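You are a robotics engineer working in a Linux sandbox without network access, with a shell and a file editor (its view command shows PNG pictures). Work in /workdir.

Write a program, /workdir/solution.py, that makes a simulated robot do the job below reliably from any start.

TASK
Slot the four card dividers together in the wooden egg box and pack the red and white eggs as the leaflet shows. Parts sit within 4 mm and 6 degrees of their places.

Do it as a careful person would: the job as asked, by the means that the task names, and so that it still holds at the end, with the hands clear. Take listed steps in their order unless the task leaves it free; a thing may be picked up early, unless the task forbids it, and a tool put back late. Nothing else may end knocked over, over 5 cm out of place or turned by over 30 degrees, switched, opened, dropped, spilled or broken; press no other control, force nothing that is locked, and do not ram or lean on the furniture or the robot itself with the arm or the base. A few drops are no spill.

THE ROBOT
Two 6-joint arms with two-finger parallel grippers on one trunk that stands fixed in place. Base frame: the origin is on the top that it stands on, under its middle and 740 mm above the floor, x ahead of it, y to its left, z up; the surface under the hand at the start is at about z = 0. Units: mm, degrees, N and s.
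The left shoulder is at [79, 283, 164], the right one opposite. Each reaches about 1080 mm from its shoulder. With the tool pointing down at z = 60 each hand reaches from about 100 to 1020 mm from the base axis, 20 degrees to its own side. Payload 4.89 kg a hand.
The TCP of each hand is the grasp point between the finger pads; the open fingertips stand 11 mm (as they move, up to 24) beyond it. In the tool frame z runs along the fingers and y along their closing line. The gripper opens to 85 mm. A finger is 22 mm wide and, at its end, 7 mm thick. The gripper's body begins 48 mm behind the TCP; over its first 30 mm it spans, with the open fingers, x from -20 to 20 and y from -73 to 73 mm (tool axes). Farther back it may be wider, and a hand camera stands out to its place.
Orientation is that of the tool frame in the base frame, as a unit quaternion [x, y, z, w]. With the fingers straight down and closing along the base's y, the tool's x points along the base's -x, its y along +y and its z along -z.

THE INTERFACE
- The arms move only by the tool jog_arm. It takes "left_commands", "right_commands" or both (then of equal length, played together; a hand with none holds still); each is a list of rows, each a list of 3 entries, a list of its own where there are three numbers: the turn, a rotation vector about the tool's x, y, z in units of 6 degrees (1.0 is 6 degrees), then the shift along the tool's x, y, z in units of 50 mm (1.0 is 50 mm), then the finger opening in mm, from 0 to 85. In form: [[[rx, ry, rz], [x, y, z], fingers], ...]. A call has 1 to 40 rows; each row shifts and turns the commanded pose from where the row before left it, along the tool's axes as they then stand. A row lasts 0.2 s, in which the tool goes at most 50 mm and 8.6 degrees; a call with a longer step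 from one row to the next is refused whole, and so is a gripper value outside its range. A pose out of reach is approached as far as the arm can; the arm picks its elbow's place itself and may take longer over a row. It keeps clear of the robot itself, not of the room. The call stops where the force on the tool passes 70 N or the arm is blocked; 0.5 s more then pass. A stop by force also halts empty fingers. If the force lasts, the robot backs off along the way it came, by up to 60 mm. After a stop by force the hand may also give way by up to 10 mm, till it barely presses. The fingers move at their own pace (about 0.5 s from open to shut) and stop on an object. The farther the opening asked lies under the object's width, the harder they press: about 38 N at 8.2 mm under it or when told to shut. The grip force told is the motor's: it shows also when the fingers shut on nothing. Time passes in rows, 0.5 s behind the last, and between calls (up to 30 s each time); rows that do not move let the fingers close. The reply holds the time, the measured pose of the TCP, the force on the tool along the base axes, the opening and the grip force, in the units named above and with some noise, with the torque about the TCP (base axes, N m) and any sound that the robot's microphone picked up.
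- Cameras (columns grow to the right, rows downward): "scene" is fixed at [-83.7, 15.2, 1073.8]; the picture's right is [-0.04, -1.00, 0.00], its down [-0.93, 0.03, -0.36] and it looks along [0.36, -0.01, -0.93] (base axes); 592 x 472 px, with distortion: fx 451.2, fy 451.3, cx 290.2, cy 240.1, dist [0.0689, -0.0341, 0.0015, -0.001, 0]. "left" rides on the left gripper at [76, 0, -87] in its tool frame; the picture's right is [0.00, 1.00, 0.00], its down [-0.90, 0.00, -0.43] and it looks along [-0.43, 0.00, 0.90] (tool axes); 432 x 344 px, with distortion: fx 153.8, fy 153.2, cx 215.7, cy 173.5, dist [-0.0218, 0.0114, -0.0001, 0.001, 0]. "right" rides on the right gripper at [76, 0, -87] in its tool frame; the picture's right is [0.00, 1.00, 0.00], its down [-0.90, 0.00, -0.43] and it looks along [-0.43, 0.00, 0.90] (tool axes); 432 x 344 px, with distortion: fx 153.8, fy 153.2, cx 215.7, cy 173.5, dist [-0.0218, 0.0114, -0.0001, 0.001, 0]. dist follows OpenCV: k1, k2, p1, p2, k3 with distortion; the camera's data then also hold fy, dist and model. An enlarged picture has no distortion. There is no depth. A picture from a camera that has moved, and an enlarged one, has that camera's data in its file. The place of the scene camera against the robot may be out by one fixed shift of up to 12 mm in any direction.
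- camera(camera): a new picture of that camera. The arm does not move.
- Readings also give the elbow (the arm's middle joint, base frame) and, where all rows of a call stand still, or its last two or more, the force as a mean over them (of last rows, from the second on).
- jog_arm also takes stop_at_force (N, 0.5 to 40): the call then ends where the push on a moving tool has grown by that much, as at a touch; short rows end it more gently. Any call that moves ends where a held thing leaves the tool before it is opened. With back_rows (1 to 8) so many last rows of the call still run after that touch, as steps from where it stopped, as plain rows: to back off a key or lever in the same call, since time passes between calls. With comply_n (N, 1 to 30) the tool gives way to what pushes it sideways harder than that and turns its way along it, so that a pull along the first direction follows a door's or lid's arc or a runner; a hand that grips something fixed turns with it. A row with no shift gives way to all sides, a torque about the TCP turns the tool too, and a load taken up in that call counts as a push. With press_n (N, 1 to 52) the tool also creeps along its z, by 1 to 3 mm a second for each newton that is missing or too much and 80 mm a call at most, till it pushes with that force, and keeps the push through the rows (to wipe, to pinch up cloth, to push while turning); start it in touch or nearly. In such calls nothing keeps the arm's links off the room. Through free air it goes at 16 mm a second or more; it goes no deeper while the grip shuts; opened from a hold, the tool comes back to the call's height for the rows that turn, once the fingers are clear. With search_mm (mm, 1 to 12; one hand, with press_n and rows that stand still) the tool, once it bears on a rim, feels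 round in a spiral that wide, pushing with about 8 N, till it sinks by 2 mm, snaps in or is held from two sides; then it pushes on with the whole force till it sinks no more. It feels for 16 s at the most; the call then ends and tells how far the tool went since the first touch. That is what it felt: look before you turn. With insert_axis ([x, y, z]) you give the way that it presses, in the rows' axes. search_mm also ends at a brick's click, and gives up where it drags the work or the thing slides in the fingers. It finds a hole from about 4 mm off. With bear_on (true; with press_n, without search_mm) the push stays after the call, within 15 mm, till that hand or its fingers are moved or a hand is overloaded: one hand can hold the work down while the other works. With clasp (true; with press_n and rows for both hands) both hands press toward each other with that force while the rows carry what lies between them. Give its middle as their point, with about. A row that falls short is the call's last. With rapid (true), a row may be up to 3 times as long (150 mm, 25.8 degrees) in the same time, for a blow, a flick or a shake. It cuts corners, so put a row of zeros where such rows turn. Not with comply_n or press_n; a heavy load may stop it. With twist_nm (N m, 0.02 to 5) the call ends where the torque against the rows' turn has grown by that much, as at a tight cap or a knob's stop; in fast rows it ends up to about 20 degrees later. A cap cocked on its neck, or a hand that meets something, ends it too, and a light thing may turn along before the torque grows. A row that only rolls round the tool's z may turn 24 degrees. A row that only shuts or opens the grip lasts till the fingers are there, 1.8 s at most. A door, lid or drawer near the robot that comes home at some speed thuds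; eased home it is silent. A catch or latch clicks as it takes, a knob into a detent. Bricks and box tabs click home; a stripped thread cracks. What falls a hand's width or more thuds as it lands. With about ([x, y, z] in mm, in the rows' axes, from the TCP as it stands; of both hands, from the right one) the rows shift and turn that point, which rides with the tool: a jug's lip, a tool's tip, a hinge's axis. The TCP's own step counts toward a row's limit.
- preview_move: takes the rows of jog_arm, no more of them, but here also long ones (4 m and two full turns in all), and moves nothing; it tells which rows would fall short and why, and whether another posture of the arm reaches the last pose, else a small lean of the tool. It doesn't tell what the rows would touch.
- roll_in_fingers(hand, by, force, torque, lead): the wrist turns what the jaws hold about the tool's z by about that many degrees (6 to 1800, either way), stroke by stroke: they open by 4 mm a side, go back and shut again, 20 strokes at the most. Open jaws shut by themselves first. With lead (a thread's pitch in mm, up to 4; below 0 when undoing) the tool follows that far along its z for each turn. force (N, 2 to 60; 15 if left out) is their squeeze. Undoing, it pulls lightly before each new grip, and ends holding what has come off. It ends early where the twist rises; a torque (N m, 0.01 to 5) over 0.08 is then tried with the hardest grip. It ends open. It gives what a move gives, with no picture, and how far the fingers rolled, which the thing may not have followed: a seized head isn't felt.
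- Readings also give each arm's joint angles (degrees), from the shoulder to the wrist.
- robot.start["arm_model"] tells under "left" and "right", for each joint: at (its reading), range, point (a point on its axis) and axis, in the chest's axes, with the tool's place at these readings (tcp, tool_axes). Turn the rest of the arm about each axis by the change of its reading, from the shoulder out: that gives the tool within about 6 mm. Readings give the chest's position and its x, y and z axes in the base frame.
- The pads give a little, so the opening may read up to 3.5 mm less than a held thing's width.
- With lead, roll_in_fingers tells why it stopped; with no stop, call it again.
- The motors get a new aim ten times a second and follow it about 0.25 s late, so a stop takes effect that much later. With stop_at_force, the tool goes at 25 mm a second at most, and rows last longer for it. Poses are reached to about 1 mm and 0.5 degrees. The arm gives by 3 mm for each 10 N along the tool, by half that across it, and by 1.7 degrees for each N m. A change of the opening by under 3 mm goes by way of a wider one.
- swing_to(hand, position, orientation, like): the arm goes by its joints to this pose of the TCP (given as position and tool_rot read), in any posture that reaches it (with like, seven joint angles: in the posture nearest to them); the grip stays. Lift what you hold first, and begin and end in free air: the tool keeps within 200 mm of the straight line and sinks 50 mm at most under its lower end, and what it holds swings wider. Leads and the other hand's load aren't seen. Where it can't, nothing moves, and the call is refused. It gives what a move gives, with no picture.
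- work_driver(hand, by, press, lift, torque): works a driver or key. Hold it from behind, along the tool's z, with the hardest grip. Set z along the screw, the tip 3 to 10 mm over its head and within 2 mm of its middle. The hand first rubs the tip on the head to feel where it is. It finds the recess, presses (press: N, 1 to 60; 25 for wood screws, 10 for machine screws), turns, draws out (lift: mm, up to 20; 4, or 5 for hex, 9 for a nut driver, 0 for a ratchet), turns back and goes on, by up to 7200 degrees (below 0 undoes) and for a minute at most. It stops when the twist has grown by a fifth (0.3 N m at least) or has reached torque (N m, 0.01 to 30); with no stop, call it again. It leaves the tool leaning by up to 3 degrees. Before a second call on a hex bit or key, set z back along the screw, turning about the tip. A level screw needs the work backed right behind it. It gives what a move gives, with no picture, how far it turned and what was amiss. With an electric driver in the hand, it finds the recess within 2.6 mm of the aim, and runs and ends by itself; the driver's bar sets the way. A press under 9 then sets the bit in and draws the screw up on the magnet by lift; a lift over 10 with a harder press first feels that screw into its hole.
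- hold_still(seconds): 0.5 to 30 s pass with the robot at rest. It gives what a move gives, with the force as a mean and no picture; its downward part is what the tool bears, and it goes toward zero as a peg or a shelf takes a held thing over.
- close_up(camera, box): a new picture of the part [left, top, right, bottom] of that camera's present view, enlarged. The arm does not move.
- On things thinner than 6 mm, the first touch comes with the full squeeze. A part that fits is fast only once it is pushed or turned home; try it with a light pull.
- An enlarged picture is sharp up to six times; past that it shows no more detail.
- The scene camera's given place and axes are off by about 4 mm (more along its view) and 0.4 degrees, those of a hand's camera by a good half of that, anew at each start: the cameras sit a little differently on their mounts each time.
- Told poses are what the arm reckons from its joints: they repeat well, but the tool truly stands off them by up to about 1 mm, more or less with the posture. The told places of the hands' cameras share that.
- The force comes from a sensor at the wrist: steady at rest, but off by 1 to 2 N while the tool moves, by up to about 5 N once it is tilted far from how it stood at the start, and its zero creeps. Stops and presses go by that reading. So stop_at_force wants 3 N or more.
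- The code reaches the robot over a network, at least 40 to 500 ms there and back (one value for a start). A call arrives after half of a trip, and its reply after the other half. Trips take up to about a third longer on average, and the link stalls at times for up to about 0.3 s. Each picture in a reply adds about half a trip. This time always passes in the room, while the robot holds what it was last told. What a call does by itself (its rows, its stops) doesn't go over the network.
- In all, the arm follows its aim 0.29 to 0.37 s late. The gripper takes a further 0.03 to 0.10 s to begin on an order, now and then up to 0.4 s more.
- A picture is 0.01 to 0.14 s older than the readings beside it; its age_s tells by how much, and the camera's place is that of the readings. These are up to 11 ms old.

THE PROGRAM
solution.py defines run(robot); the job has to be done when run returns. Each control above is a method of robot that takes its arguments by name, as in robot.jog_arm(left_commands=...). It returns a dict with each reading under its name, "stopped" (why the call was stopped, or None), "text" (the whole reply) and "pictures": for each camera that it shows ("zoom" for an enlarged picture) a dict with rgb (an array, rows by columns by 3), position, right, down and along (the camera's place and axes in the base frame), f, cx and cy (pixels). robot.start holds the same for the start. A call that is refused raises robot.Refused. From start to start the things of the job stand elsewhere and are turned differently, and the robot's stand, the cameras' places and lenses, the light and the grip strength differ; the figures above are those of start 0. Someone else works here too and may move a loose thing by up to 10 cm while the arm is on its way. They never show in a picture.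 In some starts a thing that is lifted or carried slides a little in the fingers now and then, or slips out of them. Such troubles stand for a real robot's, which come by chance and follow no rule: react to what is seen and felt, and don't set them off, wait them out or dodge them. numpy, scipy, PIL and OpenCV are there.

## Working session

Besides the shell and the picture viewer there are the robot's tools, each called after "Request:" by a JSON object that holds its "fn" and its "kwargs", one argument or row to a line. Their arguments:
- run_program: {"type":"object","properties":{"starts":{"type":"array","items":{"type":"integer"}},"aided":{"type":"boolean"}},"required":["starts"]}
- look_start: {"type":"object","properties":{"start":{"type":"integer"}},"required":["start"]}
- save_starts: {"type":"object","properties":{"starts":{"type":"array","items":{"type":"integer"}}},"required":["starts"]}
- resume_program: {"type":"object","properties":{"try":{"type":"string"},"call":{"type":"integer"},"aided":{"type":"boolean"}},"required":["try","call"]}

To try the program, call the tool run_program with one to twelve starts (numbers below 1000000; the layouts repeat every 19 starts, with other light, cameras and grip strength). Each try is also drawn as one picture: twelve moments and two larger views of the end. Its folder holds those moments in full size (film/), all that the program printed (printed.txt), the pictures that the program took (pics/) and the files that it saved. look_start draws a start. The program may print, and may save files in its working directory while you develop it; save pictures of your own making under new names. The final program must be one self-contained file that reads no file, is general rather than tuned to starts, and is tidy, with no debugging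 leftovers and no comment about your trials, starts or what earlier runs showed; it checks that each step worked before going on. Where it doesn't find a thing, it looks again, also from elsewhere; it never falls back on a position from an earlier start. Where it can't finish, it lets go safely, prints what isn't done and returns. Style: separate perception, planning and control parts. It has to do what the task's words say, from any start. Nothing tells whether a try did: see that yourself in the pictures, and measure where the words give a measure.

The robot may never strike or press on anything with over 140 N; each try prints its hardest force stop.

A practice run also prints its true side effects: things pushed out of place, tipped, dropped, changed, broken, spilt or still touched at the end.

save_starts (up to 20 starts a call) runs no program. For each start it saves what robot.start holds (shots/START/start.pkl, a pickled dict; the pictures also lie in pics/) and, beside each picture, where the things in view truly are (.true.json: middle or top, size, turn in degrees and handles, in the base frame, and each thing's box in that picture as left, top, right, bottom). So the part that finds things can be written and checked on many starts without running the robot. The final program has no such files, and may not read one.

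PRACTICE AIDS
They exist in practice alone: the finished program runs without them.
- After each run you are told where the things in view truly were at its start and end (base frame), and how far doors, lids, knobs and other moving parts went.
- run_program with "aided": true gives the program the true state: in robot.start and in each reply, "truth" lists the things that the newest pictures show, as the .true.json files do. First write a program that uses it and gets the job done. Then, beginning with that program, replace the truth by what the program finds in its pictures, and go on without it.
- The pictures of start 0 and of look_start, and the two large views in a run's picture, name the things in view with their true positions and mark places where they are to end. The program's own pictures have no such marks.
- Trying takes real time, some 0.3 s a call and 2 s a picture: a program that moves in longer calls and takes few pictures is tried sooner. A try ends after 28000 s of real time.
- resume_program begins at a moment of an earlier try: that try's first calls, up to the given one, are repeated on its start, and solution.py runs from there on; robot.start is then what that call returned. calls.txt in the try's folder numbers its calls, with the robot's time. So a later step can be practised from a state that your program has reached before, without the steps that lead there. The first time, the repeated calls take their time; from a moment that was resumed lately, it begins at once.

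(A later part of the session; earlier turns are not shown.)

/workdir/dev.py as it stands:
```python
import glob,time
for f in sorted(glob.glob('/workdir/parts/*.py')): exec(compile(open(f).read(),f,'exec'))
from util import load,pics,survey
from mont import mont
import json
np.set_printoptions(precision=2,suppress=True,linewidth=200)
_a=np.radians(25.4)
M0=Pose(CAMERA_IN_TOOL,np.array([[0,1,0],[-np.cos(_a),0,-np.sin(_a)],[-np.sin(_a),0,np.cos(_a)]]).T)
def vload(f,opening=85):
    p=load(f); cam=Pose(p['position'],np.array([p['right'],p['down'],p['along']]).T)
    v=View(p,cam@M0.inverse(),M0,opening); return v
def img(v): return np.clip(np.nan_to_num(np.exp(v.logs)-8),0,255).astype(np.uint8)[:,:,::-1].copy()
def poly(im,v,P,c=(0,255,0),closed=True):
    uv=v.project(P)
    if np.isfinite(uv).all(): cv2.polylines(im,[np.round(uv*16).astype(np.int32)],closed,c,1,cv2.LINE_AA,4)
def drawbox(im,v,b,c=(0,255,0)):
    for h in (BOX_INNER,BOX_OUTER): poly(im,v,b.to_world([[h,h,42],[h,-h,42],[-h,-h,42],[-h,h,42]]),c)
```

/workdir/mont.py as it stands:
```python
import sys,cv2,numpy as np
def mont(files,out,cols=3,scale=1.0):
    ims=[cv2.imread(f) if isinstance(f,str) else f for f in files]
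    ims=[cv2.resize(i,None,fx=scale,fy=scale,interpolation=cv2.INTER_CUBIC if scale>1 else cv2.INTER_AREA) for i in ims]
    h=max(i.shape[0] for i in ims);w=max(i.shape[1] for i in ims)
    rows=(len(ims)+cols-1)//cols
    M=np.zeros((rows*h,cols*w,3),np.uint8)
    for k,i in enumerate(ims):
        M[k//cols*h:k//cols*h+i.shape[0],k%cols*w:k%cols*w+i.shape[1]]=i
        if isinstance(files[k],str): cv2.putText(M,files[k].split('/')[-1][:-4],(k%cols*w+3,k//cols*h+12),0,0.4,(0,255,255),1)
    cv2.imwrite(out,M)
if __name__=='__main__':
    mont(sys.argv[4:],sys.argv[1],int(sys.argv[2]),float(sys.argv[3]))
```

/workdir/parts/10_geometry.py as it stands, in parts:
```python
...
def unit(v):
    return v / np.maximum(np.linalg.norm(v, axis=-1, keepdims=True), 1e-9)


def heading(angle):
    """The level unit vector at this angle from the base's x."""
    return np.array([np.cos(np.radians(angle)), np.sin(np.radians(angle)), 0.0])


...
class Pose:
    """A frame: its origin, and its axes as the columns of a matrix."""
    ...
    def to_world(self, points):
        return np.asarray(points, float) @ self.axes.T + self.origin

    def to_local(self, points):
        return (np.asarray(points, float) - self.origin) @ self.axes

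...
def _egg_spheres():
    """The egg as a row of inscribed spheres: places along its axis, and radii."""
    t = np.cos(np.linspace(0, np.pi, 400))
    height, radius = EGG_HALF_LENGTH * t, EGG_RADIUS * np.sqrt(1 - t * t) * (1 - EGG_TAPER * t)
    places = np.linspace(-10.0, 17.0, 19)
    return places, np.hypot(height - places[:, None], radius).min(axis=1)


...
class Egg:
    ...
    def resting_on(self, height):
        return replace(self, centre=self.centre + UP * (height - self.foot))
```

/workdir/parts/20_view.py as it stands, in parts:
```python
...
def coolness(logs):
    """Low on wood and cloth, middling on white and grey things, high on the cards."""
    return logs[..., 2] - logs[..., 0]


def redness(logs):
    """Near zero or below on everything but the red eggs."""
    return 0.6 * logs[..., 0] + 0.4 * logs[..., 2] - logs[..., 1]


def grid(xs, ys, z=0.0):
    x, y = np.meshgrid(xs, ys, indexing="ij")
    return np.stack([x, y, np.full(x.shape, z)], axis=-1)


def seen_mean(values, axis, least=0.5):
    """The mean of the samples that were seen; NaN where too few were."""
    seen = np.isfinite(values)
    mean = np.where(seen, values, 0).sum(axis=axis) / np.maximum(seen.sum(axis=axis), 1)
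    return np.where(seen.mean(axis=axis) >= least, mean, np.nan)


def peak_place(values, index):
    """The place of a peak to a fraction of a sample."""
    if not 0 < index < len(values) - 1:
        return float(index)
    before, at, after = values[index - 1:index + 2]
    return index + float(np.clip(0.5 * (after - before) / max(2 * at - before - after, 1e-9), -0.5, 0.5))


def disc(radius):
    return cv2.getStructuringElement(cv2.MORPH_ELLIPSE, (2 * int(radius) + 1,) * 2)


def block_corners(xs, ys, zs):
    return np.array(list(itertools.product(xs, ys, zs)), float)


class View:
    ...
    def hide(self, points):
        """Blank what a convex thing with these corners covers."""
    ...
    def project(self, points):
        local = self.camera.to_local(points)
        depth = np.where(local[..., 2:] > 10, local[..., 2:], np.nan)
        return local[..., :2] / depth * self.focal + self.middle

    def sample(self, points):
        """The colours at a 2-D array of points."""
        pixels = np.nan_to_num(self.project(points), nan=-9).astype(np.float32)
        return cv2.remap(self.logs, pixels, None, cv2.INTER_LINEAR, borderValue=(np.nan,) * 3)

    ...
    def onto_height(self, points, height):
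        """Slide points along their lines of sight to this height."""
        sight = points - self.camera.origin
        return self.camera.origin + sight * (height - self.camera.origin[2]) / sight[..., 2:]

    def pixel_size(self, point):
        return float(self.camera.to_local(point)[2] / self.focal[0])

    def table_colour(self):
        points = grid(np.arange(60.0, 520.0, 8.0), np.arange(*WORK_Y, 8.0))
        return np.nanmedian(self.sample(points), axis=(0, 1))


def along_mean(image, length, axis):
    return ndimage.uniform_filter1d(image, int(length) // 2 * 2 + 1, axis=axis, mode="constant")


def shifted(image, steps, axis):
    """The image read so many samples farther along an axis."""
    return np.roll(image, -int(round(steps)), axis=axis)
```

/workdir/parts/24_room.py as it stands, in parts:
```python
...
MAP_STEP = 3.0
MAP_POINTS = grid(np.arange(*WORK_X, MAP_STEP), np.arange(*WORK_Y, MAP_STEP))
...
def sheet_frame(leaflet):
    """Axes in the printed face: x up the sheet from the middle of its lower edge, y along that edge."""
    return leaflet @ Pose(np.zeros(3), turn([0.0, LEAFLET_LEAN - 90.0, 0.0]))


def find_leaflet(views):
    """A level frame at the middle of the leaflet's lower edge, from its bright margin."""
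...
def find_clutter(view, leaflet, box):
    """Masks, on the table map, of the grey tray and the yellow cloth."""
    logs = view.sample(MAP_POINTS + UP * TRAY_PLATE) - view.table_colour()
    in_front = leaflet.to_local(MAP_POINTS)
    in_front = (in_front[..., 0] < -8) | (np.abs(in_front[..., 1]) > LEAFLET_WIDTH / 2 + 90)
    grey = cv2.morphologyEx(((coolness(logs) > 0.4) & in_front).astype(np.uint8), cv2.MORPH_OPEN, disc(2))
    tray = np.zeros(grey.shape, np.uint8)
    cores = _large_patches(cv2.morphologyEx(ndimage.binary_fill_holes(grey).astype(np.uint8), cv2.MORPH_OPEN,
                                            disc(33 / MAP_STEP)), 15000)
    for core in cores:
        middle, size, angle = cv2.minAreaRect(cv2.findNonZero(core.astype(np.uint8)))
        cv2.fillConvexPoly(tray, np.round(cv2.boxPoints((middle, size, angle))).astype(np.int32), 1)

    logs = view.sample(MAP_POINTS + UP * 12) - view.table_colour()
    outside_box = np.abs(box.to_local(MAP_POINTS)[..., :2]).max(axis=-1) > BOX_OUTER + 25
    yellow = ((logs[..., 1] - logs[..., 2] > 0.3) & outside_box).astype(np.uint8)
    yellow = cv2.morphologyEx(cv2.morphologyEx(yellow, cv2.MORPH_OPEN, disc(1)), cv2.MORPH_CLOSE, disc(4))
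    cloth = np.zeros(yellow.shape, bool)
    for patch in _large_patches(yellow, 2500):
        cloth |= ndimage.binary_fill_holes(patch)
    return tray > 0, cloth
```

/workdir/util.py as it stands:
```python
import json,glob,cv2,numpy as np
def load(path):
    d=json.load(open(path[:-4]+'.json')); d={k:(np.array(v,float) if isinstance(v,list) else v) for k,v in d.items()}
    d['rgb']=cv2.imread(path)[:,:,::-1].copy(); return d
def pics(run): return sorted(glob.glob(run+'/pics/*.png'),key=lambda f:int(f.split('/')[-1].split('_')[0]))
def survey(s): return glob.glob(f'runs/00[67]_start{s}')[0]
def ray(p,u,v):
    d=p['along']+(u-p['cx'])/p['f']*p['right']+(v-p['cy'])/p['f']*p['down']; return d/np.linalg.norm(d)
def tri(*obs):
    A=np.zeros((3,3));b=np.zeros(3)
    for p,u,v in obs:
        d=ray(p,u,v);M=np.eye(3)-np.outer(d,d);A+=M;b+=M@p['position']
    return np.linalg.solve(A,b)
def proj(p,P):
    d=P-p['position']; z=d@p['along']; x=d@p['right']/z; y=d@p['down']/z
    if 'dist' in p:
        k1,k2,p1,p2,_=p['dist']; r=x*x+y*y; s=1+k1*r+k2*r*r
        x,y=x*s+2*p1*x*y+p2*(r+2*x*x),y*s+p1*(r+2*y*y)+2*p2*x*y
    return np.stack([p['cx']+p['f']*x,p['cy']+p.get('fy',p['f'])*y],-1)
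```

View /workdir/tmp/a.png

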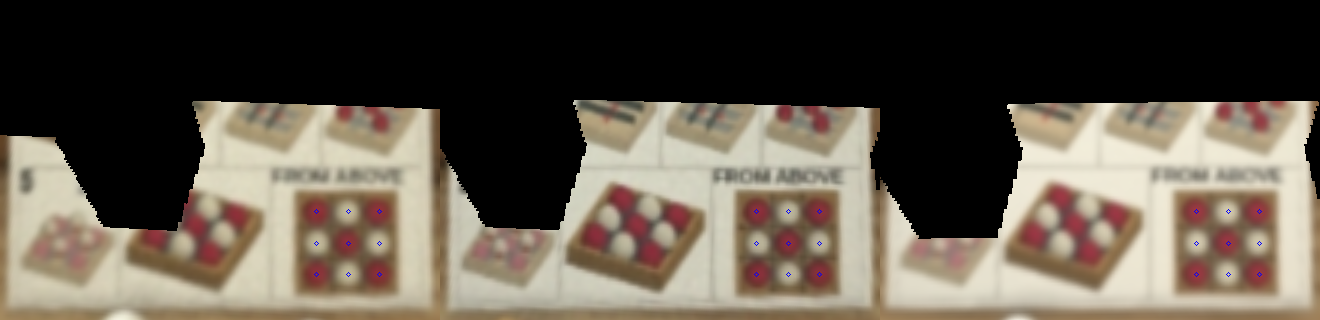

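```bash
cd /workdir; sed -i 's/(coolness(logs) > 0.4) & in_front/(coolness(logs) > 0.22) \& in_front/' parts/24_room.py
cat > parts/23_eggs.py <<'EOF'
# =============================================================================
# Perception: eggs
# =============================================================================

OUTLINE_ANGLES = np.linspace(0, 2 * np.pi, 60, endpoint=False)


@dataclass(frozen=True, eq=False)
class Outline:
    """The lines of sight that graze an egg in one picture."""
    origin: np.ndarray
    rays: np.ndarray
    noise: float
    share: float        # of the outline in sight that showed an edge

    def misfit(self, centre, axis):
        offsets = centre + EGG_SPHERE_PLACES[:, None] * axis - self.origin
        squares = (offsets ** 2).sum(axis=1) - (self.rays @ offsets.T) ** 2
        return (np.sqrt(np.maximum(squares, 0)) - EGG_SPHERE_RADII).min(axis=1)


def spot_eggs(view):
    """Red and white blobs of an egg's size, as upright eggs that still have to be confirmed."""
    points = MAP_POINTS + UP * 26
    logs = view.sample(points) - view.table_colour()
    seen = np.isfinite(logs[..., 0])
    logs = np.nan_to_num(logs).astype(np.float32)
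    red = cv2.distanceTransform((redness(logs) > 0.35).astype(np.uint8), cv2.DIST_L2, 5) * MAP_STEP
    pale = np.where(redness(logs) < 0.2, logs[..., 2], np.minimum(logs[..., 2], 0))
    white = cv2.erode(pale, disc(3)) - cv2.morphologyEx(cv2.medianBlur(pale, 5), cv2.MORPH_OPEN, disc(12))
    white *= cv2.blur(coolness(logs), (5, 5)) > 0.1
    eggs = []
    for colour, score, least in (("red", red, 11.0), ("white", white, 0.25)):
        score = score * seen
        smooth = cv2.GaussianBlur(score, (0, 0), 2.0)
        while smooth.max() > 0.45 * least and len(eggs) < 30:
            place = np.unravel_index(smooth.argmax(), smooth.shape)
            if score[place] > least:
                eggs.append(Egg(colour, points[place], UP))
            smooth[np.linalg.norm(points - points[place], axis=-1) < 31] = 0
    return eggs


def _across_sight(view, point):
    sight = unit(point - view.camera.origin)
    first = unit(np.cross(view.camera.axes[:, 1], sight))
    return sight, np.array([first, np.cross(sight, first)])


def _egg_colour(logs, colour):
    return redness(logs) if colour == "red" else logs[..., 2] + 0.5 * coolness(logs) - redness(logs)


def _ellipse_radii(major, direction):
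    angles = OUTLINE_ANGLES - direction
    return 1 / np.hypot(np.cos(angles) / major, np.sin(angles) / EGG_RADIUS)


def rough_outline(view, egg, reach):
    """The ellipse of an egg's size with the best edge near the egg: its middle, radii and long axis."""
    _, basis = _across_sight(view, egg.centre)
    steps = np.arange(-reach - 32.0, reach + 32.1, 0.5)
    image = _egg_colour(view.sample(egg.centre + grid(steps, steps)[..., :2] @ basis), egg.colour)
    slopes = np.nan_to_num(np.stack([ndimage.gaussian_filter(image, 2.0, order=order, truncate=2.5)
                                     for order in ((1, 0), (0, 1))], axis=-1))[::2, ::2] * 2
    slopes /= np.linalg.norm(slopes, axis=-1, keepdims=True) + 0.06
    shifts = grid(np.arange(-reach, reach + 1), np.arange(-reach, reach + 1))[..., :2].reshape(-1, 1, 2)
    spokes = np.stack([np.cos(OUTLINE_ANGLES), np.sin(OUTLINE_ANGLES)], axis=-1)
    best_score, best = -np.inf, None
    for major, direction in itertools.product((22.0, 23.7, 25.4, 27.1, 28.8), np.arange(12) * np.pi / 12):
        ring = spokes * _ellipse_radii(major, direction)[:, None]
        tangents = unit(np.roll(ring, -1, axis=0) - np.roll(ring, 1, axis=0))
        cells = np.round(shifts + ring - steps[0]).astype(int)
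        score = dot(slopes[cells[..., 0], cells[..., 1]], tangents[:, ::-1] * [-1, 1]).mean(axis=1)
        if score.max() > best_score:
            best_score, best = score.max(), (shifts[score.argmax(), 0], major, direction)
    shift, major, direction = best
    return egg.centre + shift @ basis, _ellipse_radii(major, direction), heading(np.degrees(direction))[:2] @ basis


def trace_outline(view, colour, middle, radii, reach):
    """The sharpest edge within reach of an expected outline."""
    _, basis = _across_sight(view, middle)
    step = 0.15
    offsets = np.arange(-reach - 1.5, reach + 1.5, step)
    bands = []
    for spread in np.linspace(-0.035, 0.035, 5):
        angles = OUTLINE_ANGLES + spread
        spokes = np.stack([np.cos(angles), np.sin(angles)], axis=-1) @ basis
        lengths = np.interp(angles, OUTLINE_ANGLES, radii, period=2 * np.pi)[:, None] + offsets
        bands.append(view.sample(middle + spokes[:, None] * lengths[..., None]))
    colours = np.exp(np.mean(bands, axis=0))
    blur = min(max(0.25, 0.6 * view.pixel_size(middle)), 0.5) / step
    slopes = -ndimage.gaussian_filter1d(colours, blur, axis=1, order=1) / colours.mean(axis=1, keepdims=True) / step
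    strength = _egg_colour(slopes, colour)
    if colour == "white":
        strength = np.maximum(strength, 0.35 * np.linalg.norm(slopes, axis=-1))
    in_sight = np.isfinite(strength).all(axis=1)
    inside = np.flatnonzero(np.abs(offsets) <= reach)
    points = []
    for k in np.flatnonzero(in_sight):
        peak = inside[strength[k, inside].argmax()]
        if inside[0] < peak < inside[-1] and strength[k, peak] > (0.12 if colour == "red" else 0.07):
            length = radii[k] + offsets[0] + step * peak_place(strength[k], peak)
            points.append(middle + length * heading(np.degrees(OUTLINE_ANGLES[k]))[:2] @ basis)
    rays = unit(np.reshape(points, (-1, 3)) - view.camera.origin)
    return Outline(view.camera.origin, rays, 0.12 + 0.2 * view.pixel_size(middle), len(rays) / max(in_sight.sum(), 1))


def retrace_outline(view, egg, reach):
    """The edge near where this egg's outline would be."""
    sight, basis = _across_sight(view, egg.centre)
    spokes = np.stack([np.cos(OUTLINE_ANGLES), np.sin(OUTLINE_ANGLES)], axis=-1) @ basis
    radii = np.full(len(spokes), 24.0)
    for _ in range(5):
        rays = unit(egg.centre + spokes * radii[:, None] - view.camera.origin)
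        radii -= Outline(view.camera.origin, rays, 0.0, 0.0).misfit(egg.centre, egg.axis)
    return trace_outline(view, egg.colour, egg.centre, radii, reach)


def fit_egg(outlines, guess, axis_play, support=None, place_play=30.0):
    """The egg that fits the outlines, and the cost of that fit.

    The last outline fixes the place; the earlier ones may shift a little and mainly tell the axis.
    The plays say how far axis and place are expected to differ from the guess.
    """
    first = unit(np.cross(guess.axis, [0.6, 0.8, 0.1]))
    sideways = np.array([first, np.cross(guess.axis, first)])

    def egg_of(values):
        return Egg(guess.colour, guess.centre + values[:3], unit(guess.axis + np.radians(values[3:5]) @ sideways))

    def residuals(values):
        egg = egg_of(values)
        slips = np.append(values[5:], np.zeros(3)).reshape(-1, 3)
        misfits = np.concatenate([outline.misfit(egg.centre + slip, egg.axis) / outline.noise
                                  for outline, slip in zip(outlines, slips)])
        robust = 0.5 * misfits / np.sqrt(1 + (misfits / 2.5) ** 2)
        resting = [] if support is None else [(egg.foot - support) / 0.8]
        return np.concatenate([robust, values[:3] / place_play, values[3:5] / axis_play, values[5:] / 1.2, resting])

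    fit = least_squares(residuals, np.zeros(2 + 3 * len(outlines)), max_nfev=25)
    return egg_of(fit.x), 2 * fit.cost


def outline_fits(outline, egg, least=0.6):
    """Whether enough of the outline in sight lies where this egg would have it."""
    on_egg = np.abs(outline.misfit(egg.centre, egg.axis)) < 3 * outline.noise
    return on_egg.sum() >= 16 and on_egg.mean() * outline.share >= least


def measure_egg(view, guess, support, earlier=(), reach=12):
    """An egg near the guess, upright or not, that rests at about this height, and its outline; or None."""
    middle, radii, long_axis = rough_outline(view, guess, reach)
    outline = trace_outline(view, guess.colour, middle, radii, 2.8)
    if len(outline.rays) < 16:
        return None
    sight, _ = _across_sight(view, middle)
    tilted = [np.cos(angle) * sight + np.sin(angle) * long_axis for angle in np.radians([-125, -55, 55, 125])]
    results = []
    for axis, play in [(UP, 0.1)] + [(axis, 200.0) for axis in tilted + [guess.axis]]:
        egg = Egg(guess.colour, middle, axis).resting_on(support)
        egg = replace(egg, centre=view.onto_height(middle, egg.centre[2]))
        egg, _ = fit_egg([replace(o, noise=1.0) for o in [*earlier, outline]], egg, play, support)
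        egg, cost = fit_egg([*earlier, outline], egg, play, support)
        unlikely = 0 if play < 1 else 10 if 55 < egg.tilt < 125 else 18
        results.append((cost * (1 if play < 1 else 1.25) + unlikely, egg, play))
    _, egg, play = min(results, key=lambda result: result[0])
    outline = retrace_outline(view, egg, 1.2)
    egg, _ = fit_egg([*earlier, outline], egg, play, support)
    return (egg, outline) if outline_fits(outline, egg) else None


EOF
cat > parts/22_cards.py <<'EOF'
# =============================================================================
# Perception: cards
# =============================================================================
# A card's pose has its origin in the middle of the top edge, x along that edge and z up.


def spot_cards(view, around, reach):
    """Rough poses of upright cards: long, thin stripes that are bluer than both their sides."""
    step = 2.0
    steps = np.arange(-reach - 85, reach + 85, step)
    points = grid(steps, steps, RACK_CARD_TOP - 6)
    candidates = []
    for yaw in np.arange(0.0, 180.0, 2.0):
        frame = Pose.level(around[0], around[1], yaw)
        cool = coolness(view.sample(frame.to_world(points)))
        ridge = np.nan_to_num(np.tanh((cool - np.maximum(shifted(cool, 7, 1), shifted(cool, -7, 1))) / 0.3))
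        halves = along_mean(ridge, CARD_HALF_LENGTH / step, 0)
        ends = np.stack([shifted(halves, sign * CARD_HALF_LENGTH / 2 / step, 0) for sign in (1, -1)])
        score = (ends.mean(axis=0) + ends.min(axis=0)) / 2
        for place in zip(*np.nonzero((score > 0.35) & (score == ndimage.maximum_filter(score, (41, 11))))):
            candidates.append((score[place], Pose.level(*frame.to_world(points[place])[:2], yaw, RACK_CARD_TOP)))
    cards = []
    for _, card in sorted(candidates, key=lambda candidate: -candidate[0]):
        if all((np.abs(other.to_local(card.origin)[:2]) > (110, 22)).any() for other in cards):
            cards.append(card)
    return cards


def _edge_place(profile, places, blur):
    """Where a profile falls most steeply, and by how much per mm."""
    step = places[1] - places[0]
    slope = np.nan_to_num(-ndimage.gaussian_filter1d(profile, blur / abs(step), order=1)) / abs(step)
    peak = int(slope.argmax())
    return places[0] + step * peak_place(slope, peak), slope[peak]


def _card_colour(view, points):
    """Blue less red, without logarithms, so that an edge lies midway between its two sides."""
    logs = view.sample(points)
    colours = np.exp(logs - seen_mean(logs.reshape(-1, 3), 0, 0.05))
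    return colours[..., 2] - colours[..., 0]


def card_sides(view, card, alongs, reach):
    """Rows of: place along the card, and the two sides of its stripe there, in the card's frame."""
    across = np.arange(-reach - 6, reach + 6, 0.1)
    rows = []
    for along in alongs:
        points = card.to_world(grid(along + np.linspace(-4, 4, 25), across))
        profile = seen_mean(_card_colour(view, points), 0)
        smooth = np.nan_to_num(ndimage.gaussian_filter1d(profile, 8), nan=-9)
        top = int(np.where(np.abs(across) <= reach, smooth, -9).argmax())
        left, left_slope = _edge_place(profile[top:top + 60], across[top:top + 60], 0.3)
        right, right_slope = _edge_place(profile[top::-1][:60], across[top::-1][:60], 0.3) if top else (0, 0)
        if min(left_slope, right_slope) > 0.12:
            rows.append((along, right, left))
    return np.reshape(rows, (-1, 3))


def card_end(view, card, sign, reach):
    """Where the card's stripe ends, as a point in the plane of its top edge; None if that isn't seen."""
    alongs = sign * (CARD_HALF_LENGTH + np.arange(-reach, reach, 0.1))
    profile = seen_mean(_card_colour(view, card.to_world(grid(alongs, np.linspace(-0.9, 0.9, 9)))), 1)
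    along, slope = _edge_place(profile, alongs, max(0.3, view.pixel_size(card.origin)))
    return card.to_world([along, 0, 0]) if slope > 0.1 else None


def fit_card(view, guess, reach=7.0):
    """The exact pose of an upright card from a camera above one of its ends, or None."""
    card = guess
    for _ in range(2):
        sides = card_sides(view, card, [-72, -60, -48, -37, -15, -5, 5, 15, 37, 48, 60, 72], reach)
        if len(sides) < 7:
            return None
        camera_side = card.to_local(view.camera.origin)[1] > sides[:, 1:].mean()
        middles = sides[:, 1] + CARD_THICKNESS / 2 if camera_side else sides[:, 2] - CARD_THICKNESS / 2
        line = least_squares(lambda v: v[0] + v[1] * sides[:, 0] - middles, [np.median(middles), 0],
                             loss="cauchy", f_scale=0.3)
        if (np.abs(line.fun) < 0.6).sum() < 6:
            return None
        card = card @ Pose.level(0, line.x[0], np.degrees(line.x[1]))
    sign = np.sign(card.to_local(view.camera.origin)[0])
    end = card_end(view, card, sign, 2 * reach)
    if end is None:
        return None
    return card @ Pose.level(card.to_local(end)[0] - sign * CARD_HALF_LENGTH, 0, 0)


def notch_contrast(view, card):
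    """How strongly the card's top edge is broken where its two slots would open."""
    offsets = np.arange(-10, 10.01, 0.25)
    beside = np.abs(offsets) > 5.5
    contrasts = []
    for slot in (GROOVE_OFFSET, -GROOVE_OFFSET):
        strip = view.sample(card.to_world(grid(slot + offsets, np.linspace(-0.7, 0.7, 7)))).mean(axis=1)
        if np.isfinite(strip).all():
            strip = ndimage.gaussian_filter1d(strip, 2.0, axis=0)
            slope, level = np.polyfit(offsets[beside], strip[beside], 1)
            deviation = np.abs(strip - level - offsets[:, None] * slope).max(axis=1)
            contrasts.append(deviation[~beside].max() - deviation[beside].max())
    return float(np.mean(contrasts)) if contrasts else np.nan


EOF
cat >> dev.py <<'EOF'
def drawegg(im,v,e,o=None,c=(0,255,0)):
    _,basis=_across_sight(v,e.centre); spokes=np.stack([np.cos(OUTLINE_ANGLES),np.sin(OUTLINE_ANGLES)],-1)@basis; r=np.full(60,24.)
    for _ in range(5): r-=Outline(v.camera.origin,unit(e.centre+spokes*r[:,None]-v.camera.origin),0,0).misfit(e.centre,e.axis)
    poly(im,v,e.centre+spokes*r[:,None],c); poly(im,v,np.array([e.centre,e.centre+29*e.axis]),c)
    if o is not None:
        for uv in v.project(o.origin+o.rays*200): cv2.circle(im,tuple(np.round(uv).astype(int)),1,(255,0,0),-1)
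EOF
cat > t3.py <<'EOF'
from dev import *
import dev
for s in range(19):
    f=pics(survey(s)); vl,vz,vr=vload(f[3]),vload(f[4]),vload(f[5])
    lf=find_leaflet([vl,vr]); sh=sheet_frame(lf); vr.hide(sh.to_world(block_corners([0,310],[-220,220],[0])))
    E=spot_eggs(vr); t=time.time(); C=spot_cards(vz,(290,250),170); t=time.time()-t
    print(s,sum(e.colour=='red' for e in E),[tuple(e.centre[:2].astype(int).tolist()) for e in E if e.colour=='white'],len(C),sorted((*c.origin[:2].astype(int).tolist(),int(c.yaw)) for c in C)[:1],round(t,1))
ims=[];O=[]
for n,col,c in (('057','white',(540,-136,29)),('062','red',(481,-219,26)),('065','white',(563,-293,29)),('070','red',(418,-11,26))):
    v=vload(f'runs/004_start12/pics/{n}_zoom.png'); t=time.time(); r=measure_egg(v,Egg(col,np.array(c,float),UP),0); im=img(v)
    if r:
        e,o=r; print(n,e.centre,e.axis,e.tilt,e.foot,o.share,o.misfit(e.centre,e.axis).std(),time.time()-t); drawegg(im,v,e,o); O.append(r)
    ims.append(im)
mont(ims,'tmp/a.png',4,0.8)
for k in (0.06,0.08,0.1,0.12,0.14):
  for R in (21.1,21.3,21.5,21.7):
    dev.EGG_TAPER=k;dev.EGG_RADIUS=R; dev.EGG_SPHERE_PLACES,dev.EGG_SPHERE_RADII=dev._egg_spheres()
    print(k,R,[round(fit_egg([o],e,.1 if e.tilt<5 else 100)[1],1).item() for e,o in O],end=' | ')
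  print()
EOF
python3 t3.py
```

```text
0 5 [(415, -288), (460, -21), (460, 144), (103, -150)] 5 [(222, 335, 86)] 0.3
1 4 [(97, -219), (427, -210), (337, -90), (112, 12), (295, -297), (232, -297), (298, -237), (229, -243)] 5 [(190, 288, 104)] 0.3
2 5 [(469, -72), (211, -291), (283, -312), (142, -243)] 7 [(233, 323, 86)] 0.4
3 5 [(397, -417), (442, -129), (451, -213), (109, -234)] 4 [(235, 211, 94)] 0.4
4 5 [(466, -261), (283, -291), (145, -174), (349, -108)] 4 [(227, 339, 89)] 0.4
5 5 [(337, -519), (463, -276), (301, -402), (460, -372), (370, -423), (373, -375), (301, -435), (241, -375), (430, -420), (244, -309)] 4 [(238, 132, 86)] 0.4
6 5 [(109, -249), (304, -363), (415, -108), (433, -231), (295, -234), (226, -237), (229, -294), (229, -114)] 5 [(189, 277, 89)] 0.4
7 5 [(466, 84), (238, -297), (121, -111), (379, -84)] 4 [(235, 331, 94)] 0.4
8 5 [(475, -225), (433, 117), (385, -306), (442, -3)] 5 [(225, 333, 88)] 0.4
9 5 [(418, -288), (469, -120), (124, -219), (115, -66), (274, -246), (67, -222)] 6 [(242, 310, 96)] 0.3
10 5 [(358, -369), (103, -192), (298, -288), (367, -159), (229, -225), (298, -168)] 4 [(178, 225, 94)] 0.4
11 5 [(391, -303), (532, -267), (313, -288), (184, -276)] 5 [(243, 340, 82)] 0.4
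12 5 [(541, -141), (562, -300), (448, 30), (157, -147), (649, -21), (616, -21)] 5 [(241, 317, 104)] 0.4
13 5 [(454, 48), (472, -222), (463, -84), (349, -189), (91, 15), (67, -225), (340, -243), (322, -42), (73, -141)] 4 [(231, 335, 92)] 0.4
14 5 [(346, -105), (319, -429), (439, -336), (460, -252)] 4 [(233, 229, 92)] 0.4
15 5 [(448, -417), (439, 114), (250, -429), (127, -96)] 4 [(235, 232, 86)] 0.4
16 5 [(79, -276), (85, 24), (334, -276), (334, -129), (82, -141)] 6 [(183, 271, 89)] 0.4
17 5 [(370, -408), (472, -108), (454, -285), (553, -354)] 4 [(239, 229, 92)] 0.4
18 5 [(430, -141), (151, -210), (352, -153), (448, -258), (406, -207), (277, -282), (346, -279), (343, -336), (280, -339), (223, -282)] 4 [(237, 223, 89)] 0.4
057 [ 532.35 -138.16   28.98] [-0.  0.  1.] 0.005774033488727015 -0.021619906111748577 0.7166666666666667 0.20290467934953826 0.16765403747558594
062 [ 479.31 -219.95   24.18] [ 0.88 -0.   -0.48] 118.60013678288469 1.8914902664804494 1.0 0.03196179834236415 0.12781023979187012
065 [ 561.6  -294.73   27.24] [-0.05 -0.01 -1.  ] 177.25434719283408 -1.7397857045226068 1.0 0.0366525666964949 0.14513945579528809
070 [417.08 -13.82  22.96] [-0.05  1.   -0.08] 94.35436815218297 1.623515052536714 1.0 0.10594108492600351 0.13557696342468262
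0.06 21.1 [4.1, 6.4, 0.7, 23.3] | 0.06 21.3 [3.6, 6.2, 0.7, 23.3] | 0.06 21.5 [3.7, 5.9, 0.7, 23.3] | 0.06 21.7 [5.1, 5.7, 0.7, 23.0] | 
0.08 21.1 [5.7, 3.5, 0.5, 18.1] | 0.08 21.3 [3.5, 3.3, 0.5, 17.7] | 0.08 21.5 [1.8, 3.2, 0.5, 17.1] | 0.08 21.7 [2.3, 3.0, 0.5, 16.0] | 
0.1 21.1 [10.0, 1.3, 0.5, 11.7] | 0.1 21.3 [6.7, 1.2, 0.5, 10.7] | 0.1 21.5 [4.0, 1.1, 0.5, 9.4] | 0.1 21.7 [3.1, 0.9, 0.5, 8.5] | 
0.12 21.1 [14.4, 0.4, 0.7, 5.4] | 0.12 21.3 [11.4, 0.3, 0.7, 4.7] | 0.12 21.5 [9.1, 0.3, 0.7, 4.4] | 0.12 21.7 [7.0, 0.3, 0.7, 3.8] | 
0.14 21.1 [17.5, 0.6, 0.7, 3.0] | 0.14 21.3 [16.2, 0.7, 0.7, 2.8] | 0.14 21.5 [14.3, 1.2, 0.7, 2.4] | 0.14 21.7 [12.3, 2.3, 0.7, 2.4] | 
```

View /workdir/tmp/a.png

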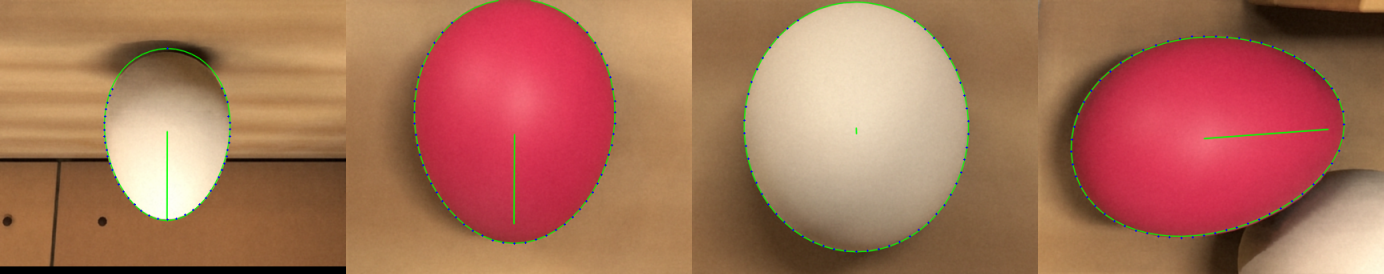

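```bash
cd /workdir && ls -la && wc -l parts/* && cat dev.py
```

```text
total 76
drwxr-xr-x  8 agent agent 4096 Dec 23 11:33 .
drwxr-xr-x 22 root  root  4096 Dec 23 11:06 ..
-rw-r--r--  1 agent agent 2271 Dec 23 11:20 base_explore.py
-rw-r--r--  1 agent agent 1455 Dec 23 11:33 dev.py
-rw-r--r--  1 agent agent  745 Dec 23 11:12 mont.py
drwxr-xr-x  2 agent agent 4096 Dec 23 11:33 parts
drwxr-xr-x  2 agent agent 4096 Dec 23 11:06 pics
drwxr-xr-x 27 agent agent 4096 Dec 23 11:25 runs
drwxr-xr-x 21 agent agent 4096 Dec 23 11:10 shots
-rw-r--r--  1 agent agent 4822 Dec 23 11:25 solution.py
drwxr-xr-x  3 agent agent 4096 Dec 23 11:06 start0
-rw-r--r--  1 agent agent 1023 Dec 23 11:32 t1.py
-rw-r--r--  1 agent agent 1271 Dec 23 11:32 t2.py
-rw-r--r--  1 agent agent 1267 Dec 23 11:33 t3.py
-rw-r--r--  1 agent agent 1572 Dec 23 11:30 t_prev.py
drwxr-xr-x  2 agent agent 4096 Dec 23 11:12 tmp
-rw-r--r--  1 agent agent  992 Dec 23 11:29 util.py
  154 parts/10_geometry.py
  129 parts/20_view.py
  113 parts/21_box.py
  103 parts/22_cards.py
  173 parts/23_eggs.py
   88 parts/24_room.py
  117 parts/30_arm_model.py
  877 total
import glob,time
for f in sorted(glob.glob('/workdir/parts/*.py')): exec(compile(open(f).read(),f,'exec'))
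from util import load,pics,survey
from mont import mont
import json
np.set_printoptions(precision=2,suppress=True,linewidth=200)
_a=np.radians(25.4)
M0=Pose(CAMERA_IN_TOOL,np.array([[0,1,0],[-np.cos(_a),0,-np.sin(_a)],[-np.sin(_a),0,np.cos(_a)]]).T)
def vload(f,opening=85):
    p=load(f); cam=Pose(p['position'],np.array([p['right'],p['down'],p['along']]).T)
    v=View(p,cam@M0.inverse(),M0,opening); return v
def img(v): return np.clip(np.nan_to_num(np.exp(v.logs)-8),0,255).astype(np.uint8)[:,:,::-1].copy()
def poly(im,v,P,c=(0,255,0),closed=True):
    uv=v.project(P)
    if np.isfinite(uv).all(): cv2.polylines(im,[np.round(uv*16).astype(np.int32)],closed,c,1,cv2.LINE_AA,4)
def drawbox(im,v,b,c=(0,255,0)):
    for h in (BOX_INNER,BOX_OUTER): poly(im,v,b.to_world([[h,h,42],[h,-h,42],[-h,-h,42],[-h,h,42]]),c)
def drawegg(im,v,e,o=None,c=(0,255,0)):
    _,basis=_across_sight(v,e.centre); spokes=np.stack([np.cos(OUTLINE_ANGLES),np.sin(OUTLINE_ANGLES)],-1)@basis; r=np.full(60,24.)
    for _ in range(5): r-=Outline(v.camera.origin,unit(e.centre+spokes*r[:,None]-v.camera.origin),0,0).misfit(e.centre,e.axis)
    poly(im,v,e.centre+spokes*r[:,None],c); poly(im,v,np.array([e.centre,e.centre+29*e.axis]),c)
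    if o is not None:
        for uv in v.project(o.origin+o.rays*200): cv2.circle(im,tuple(np.round(uv).astype(int)),1,(255,0,0),-1)
```

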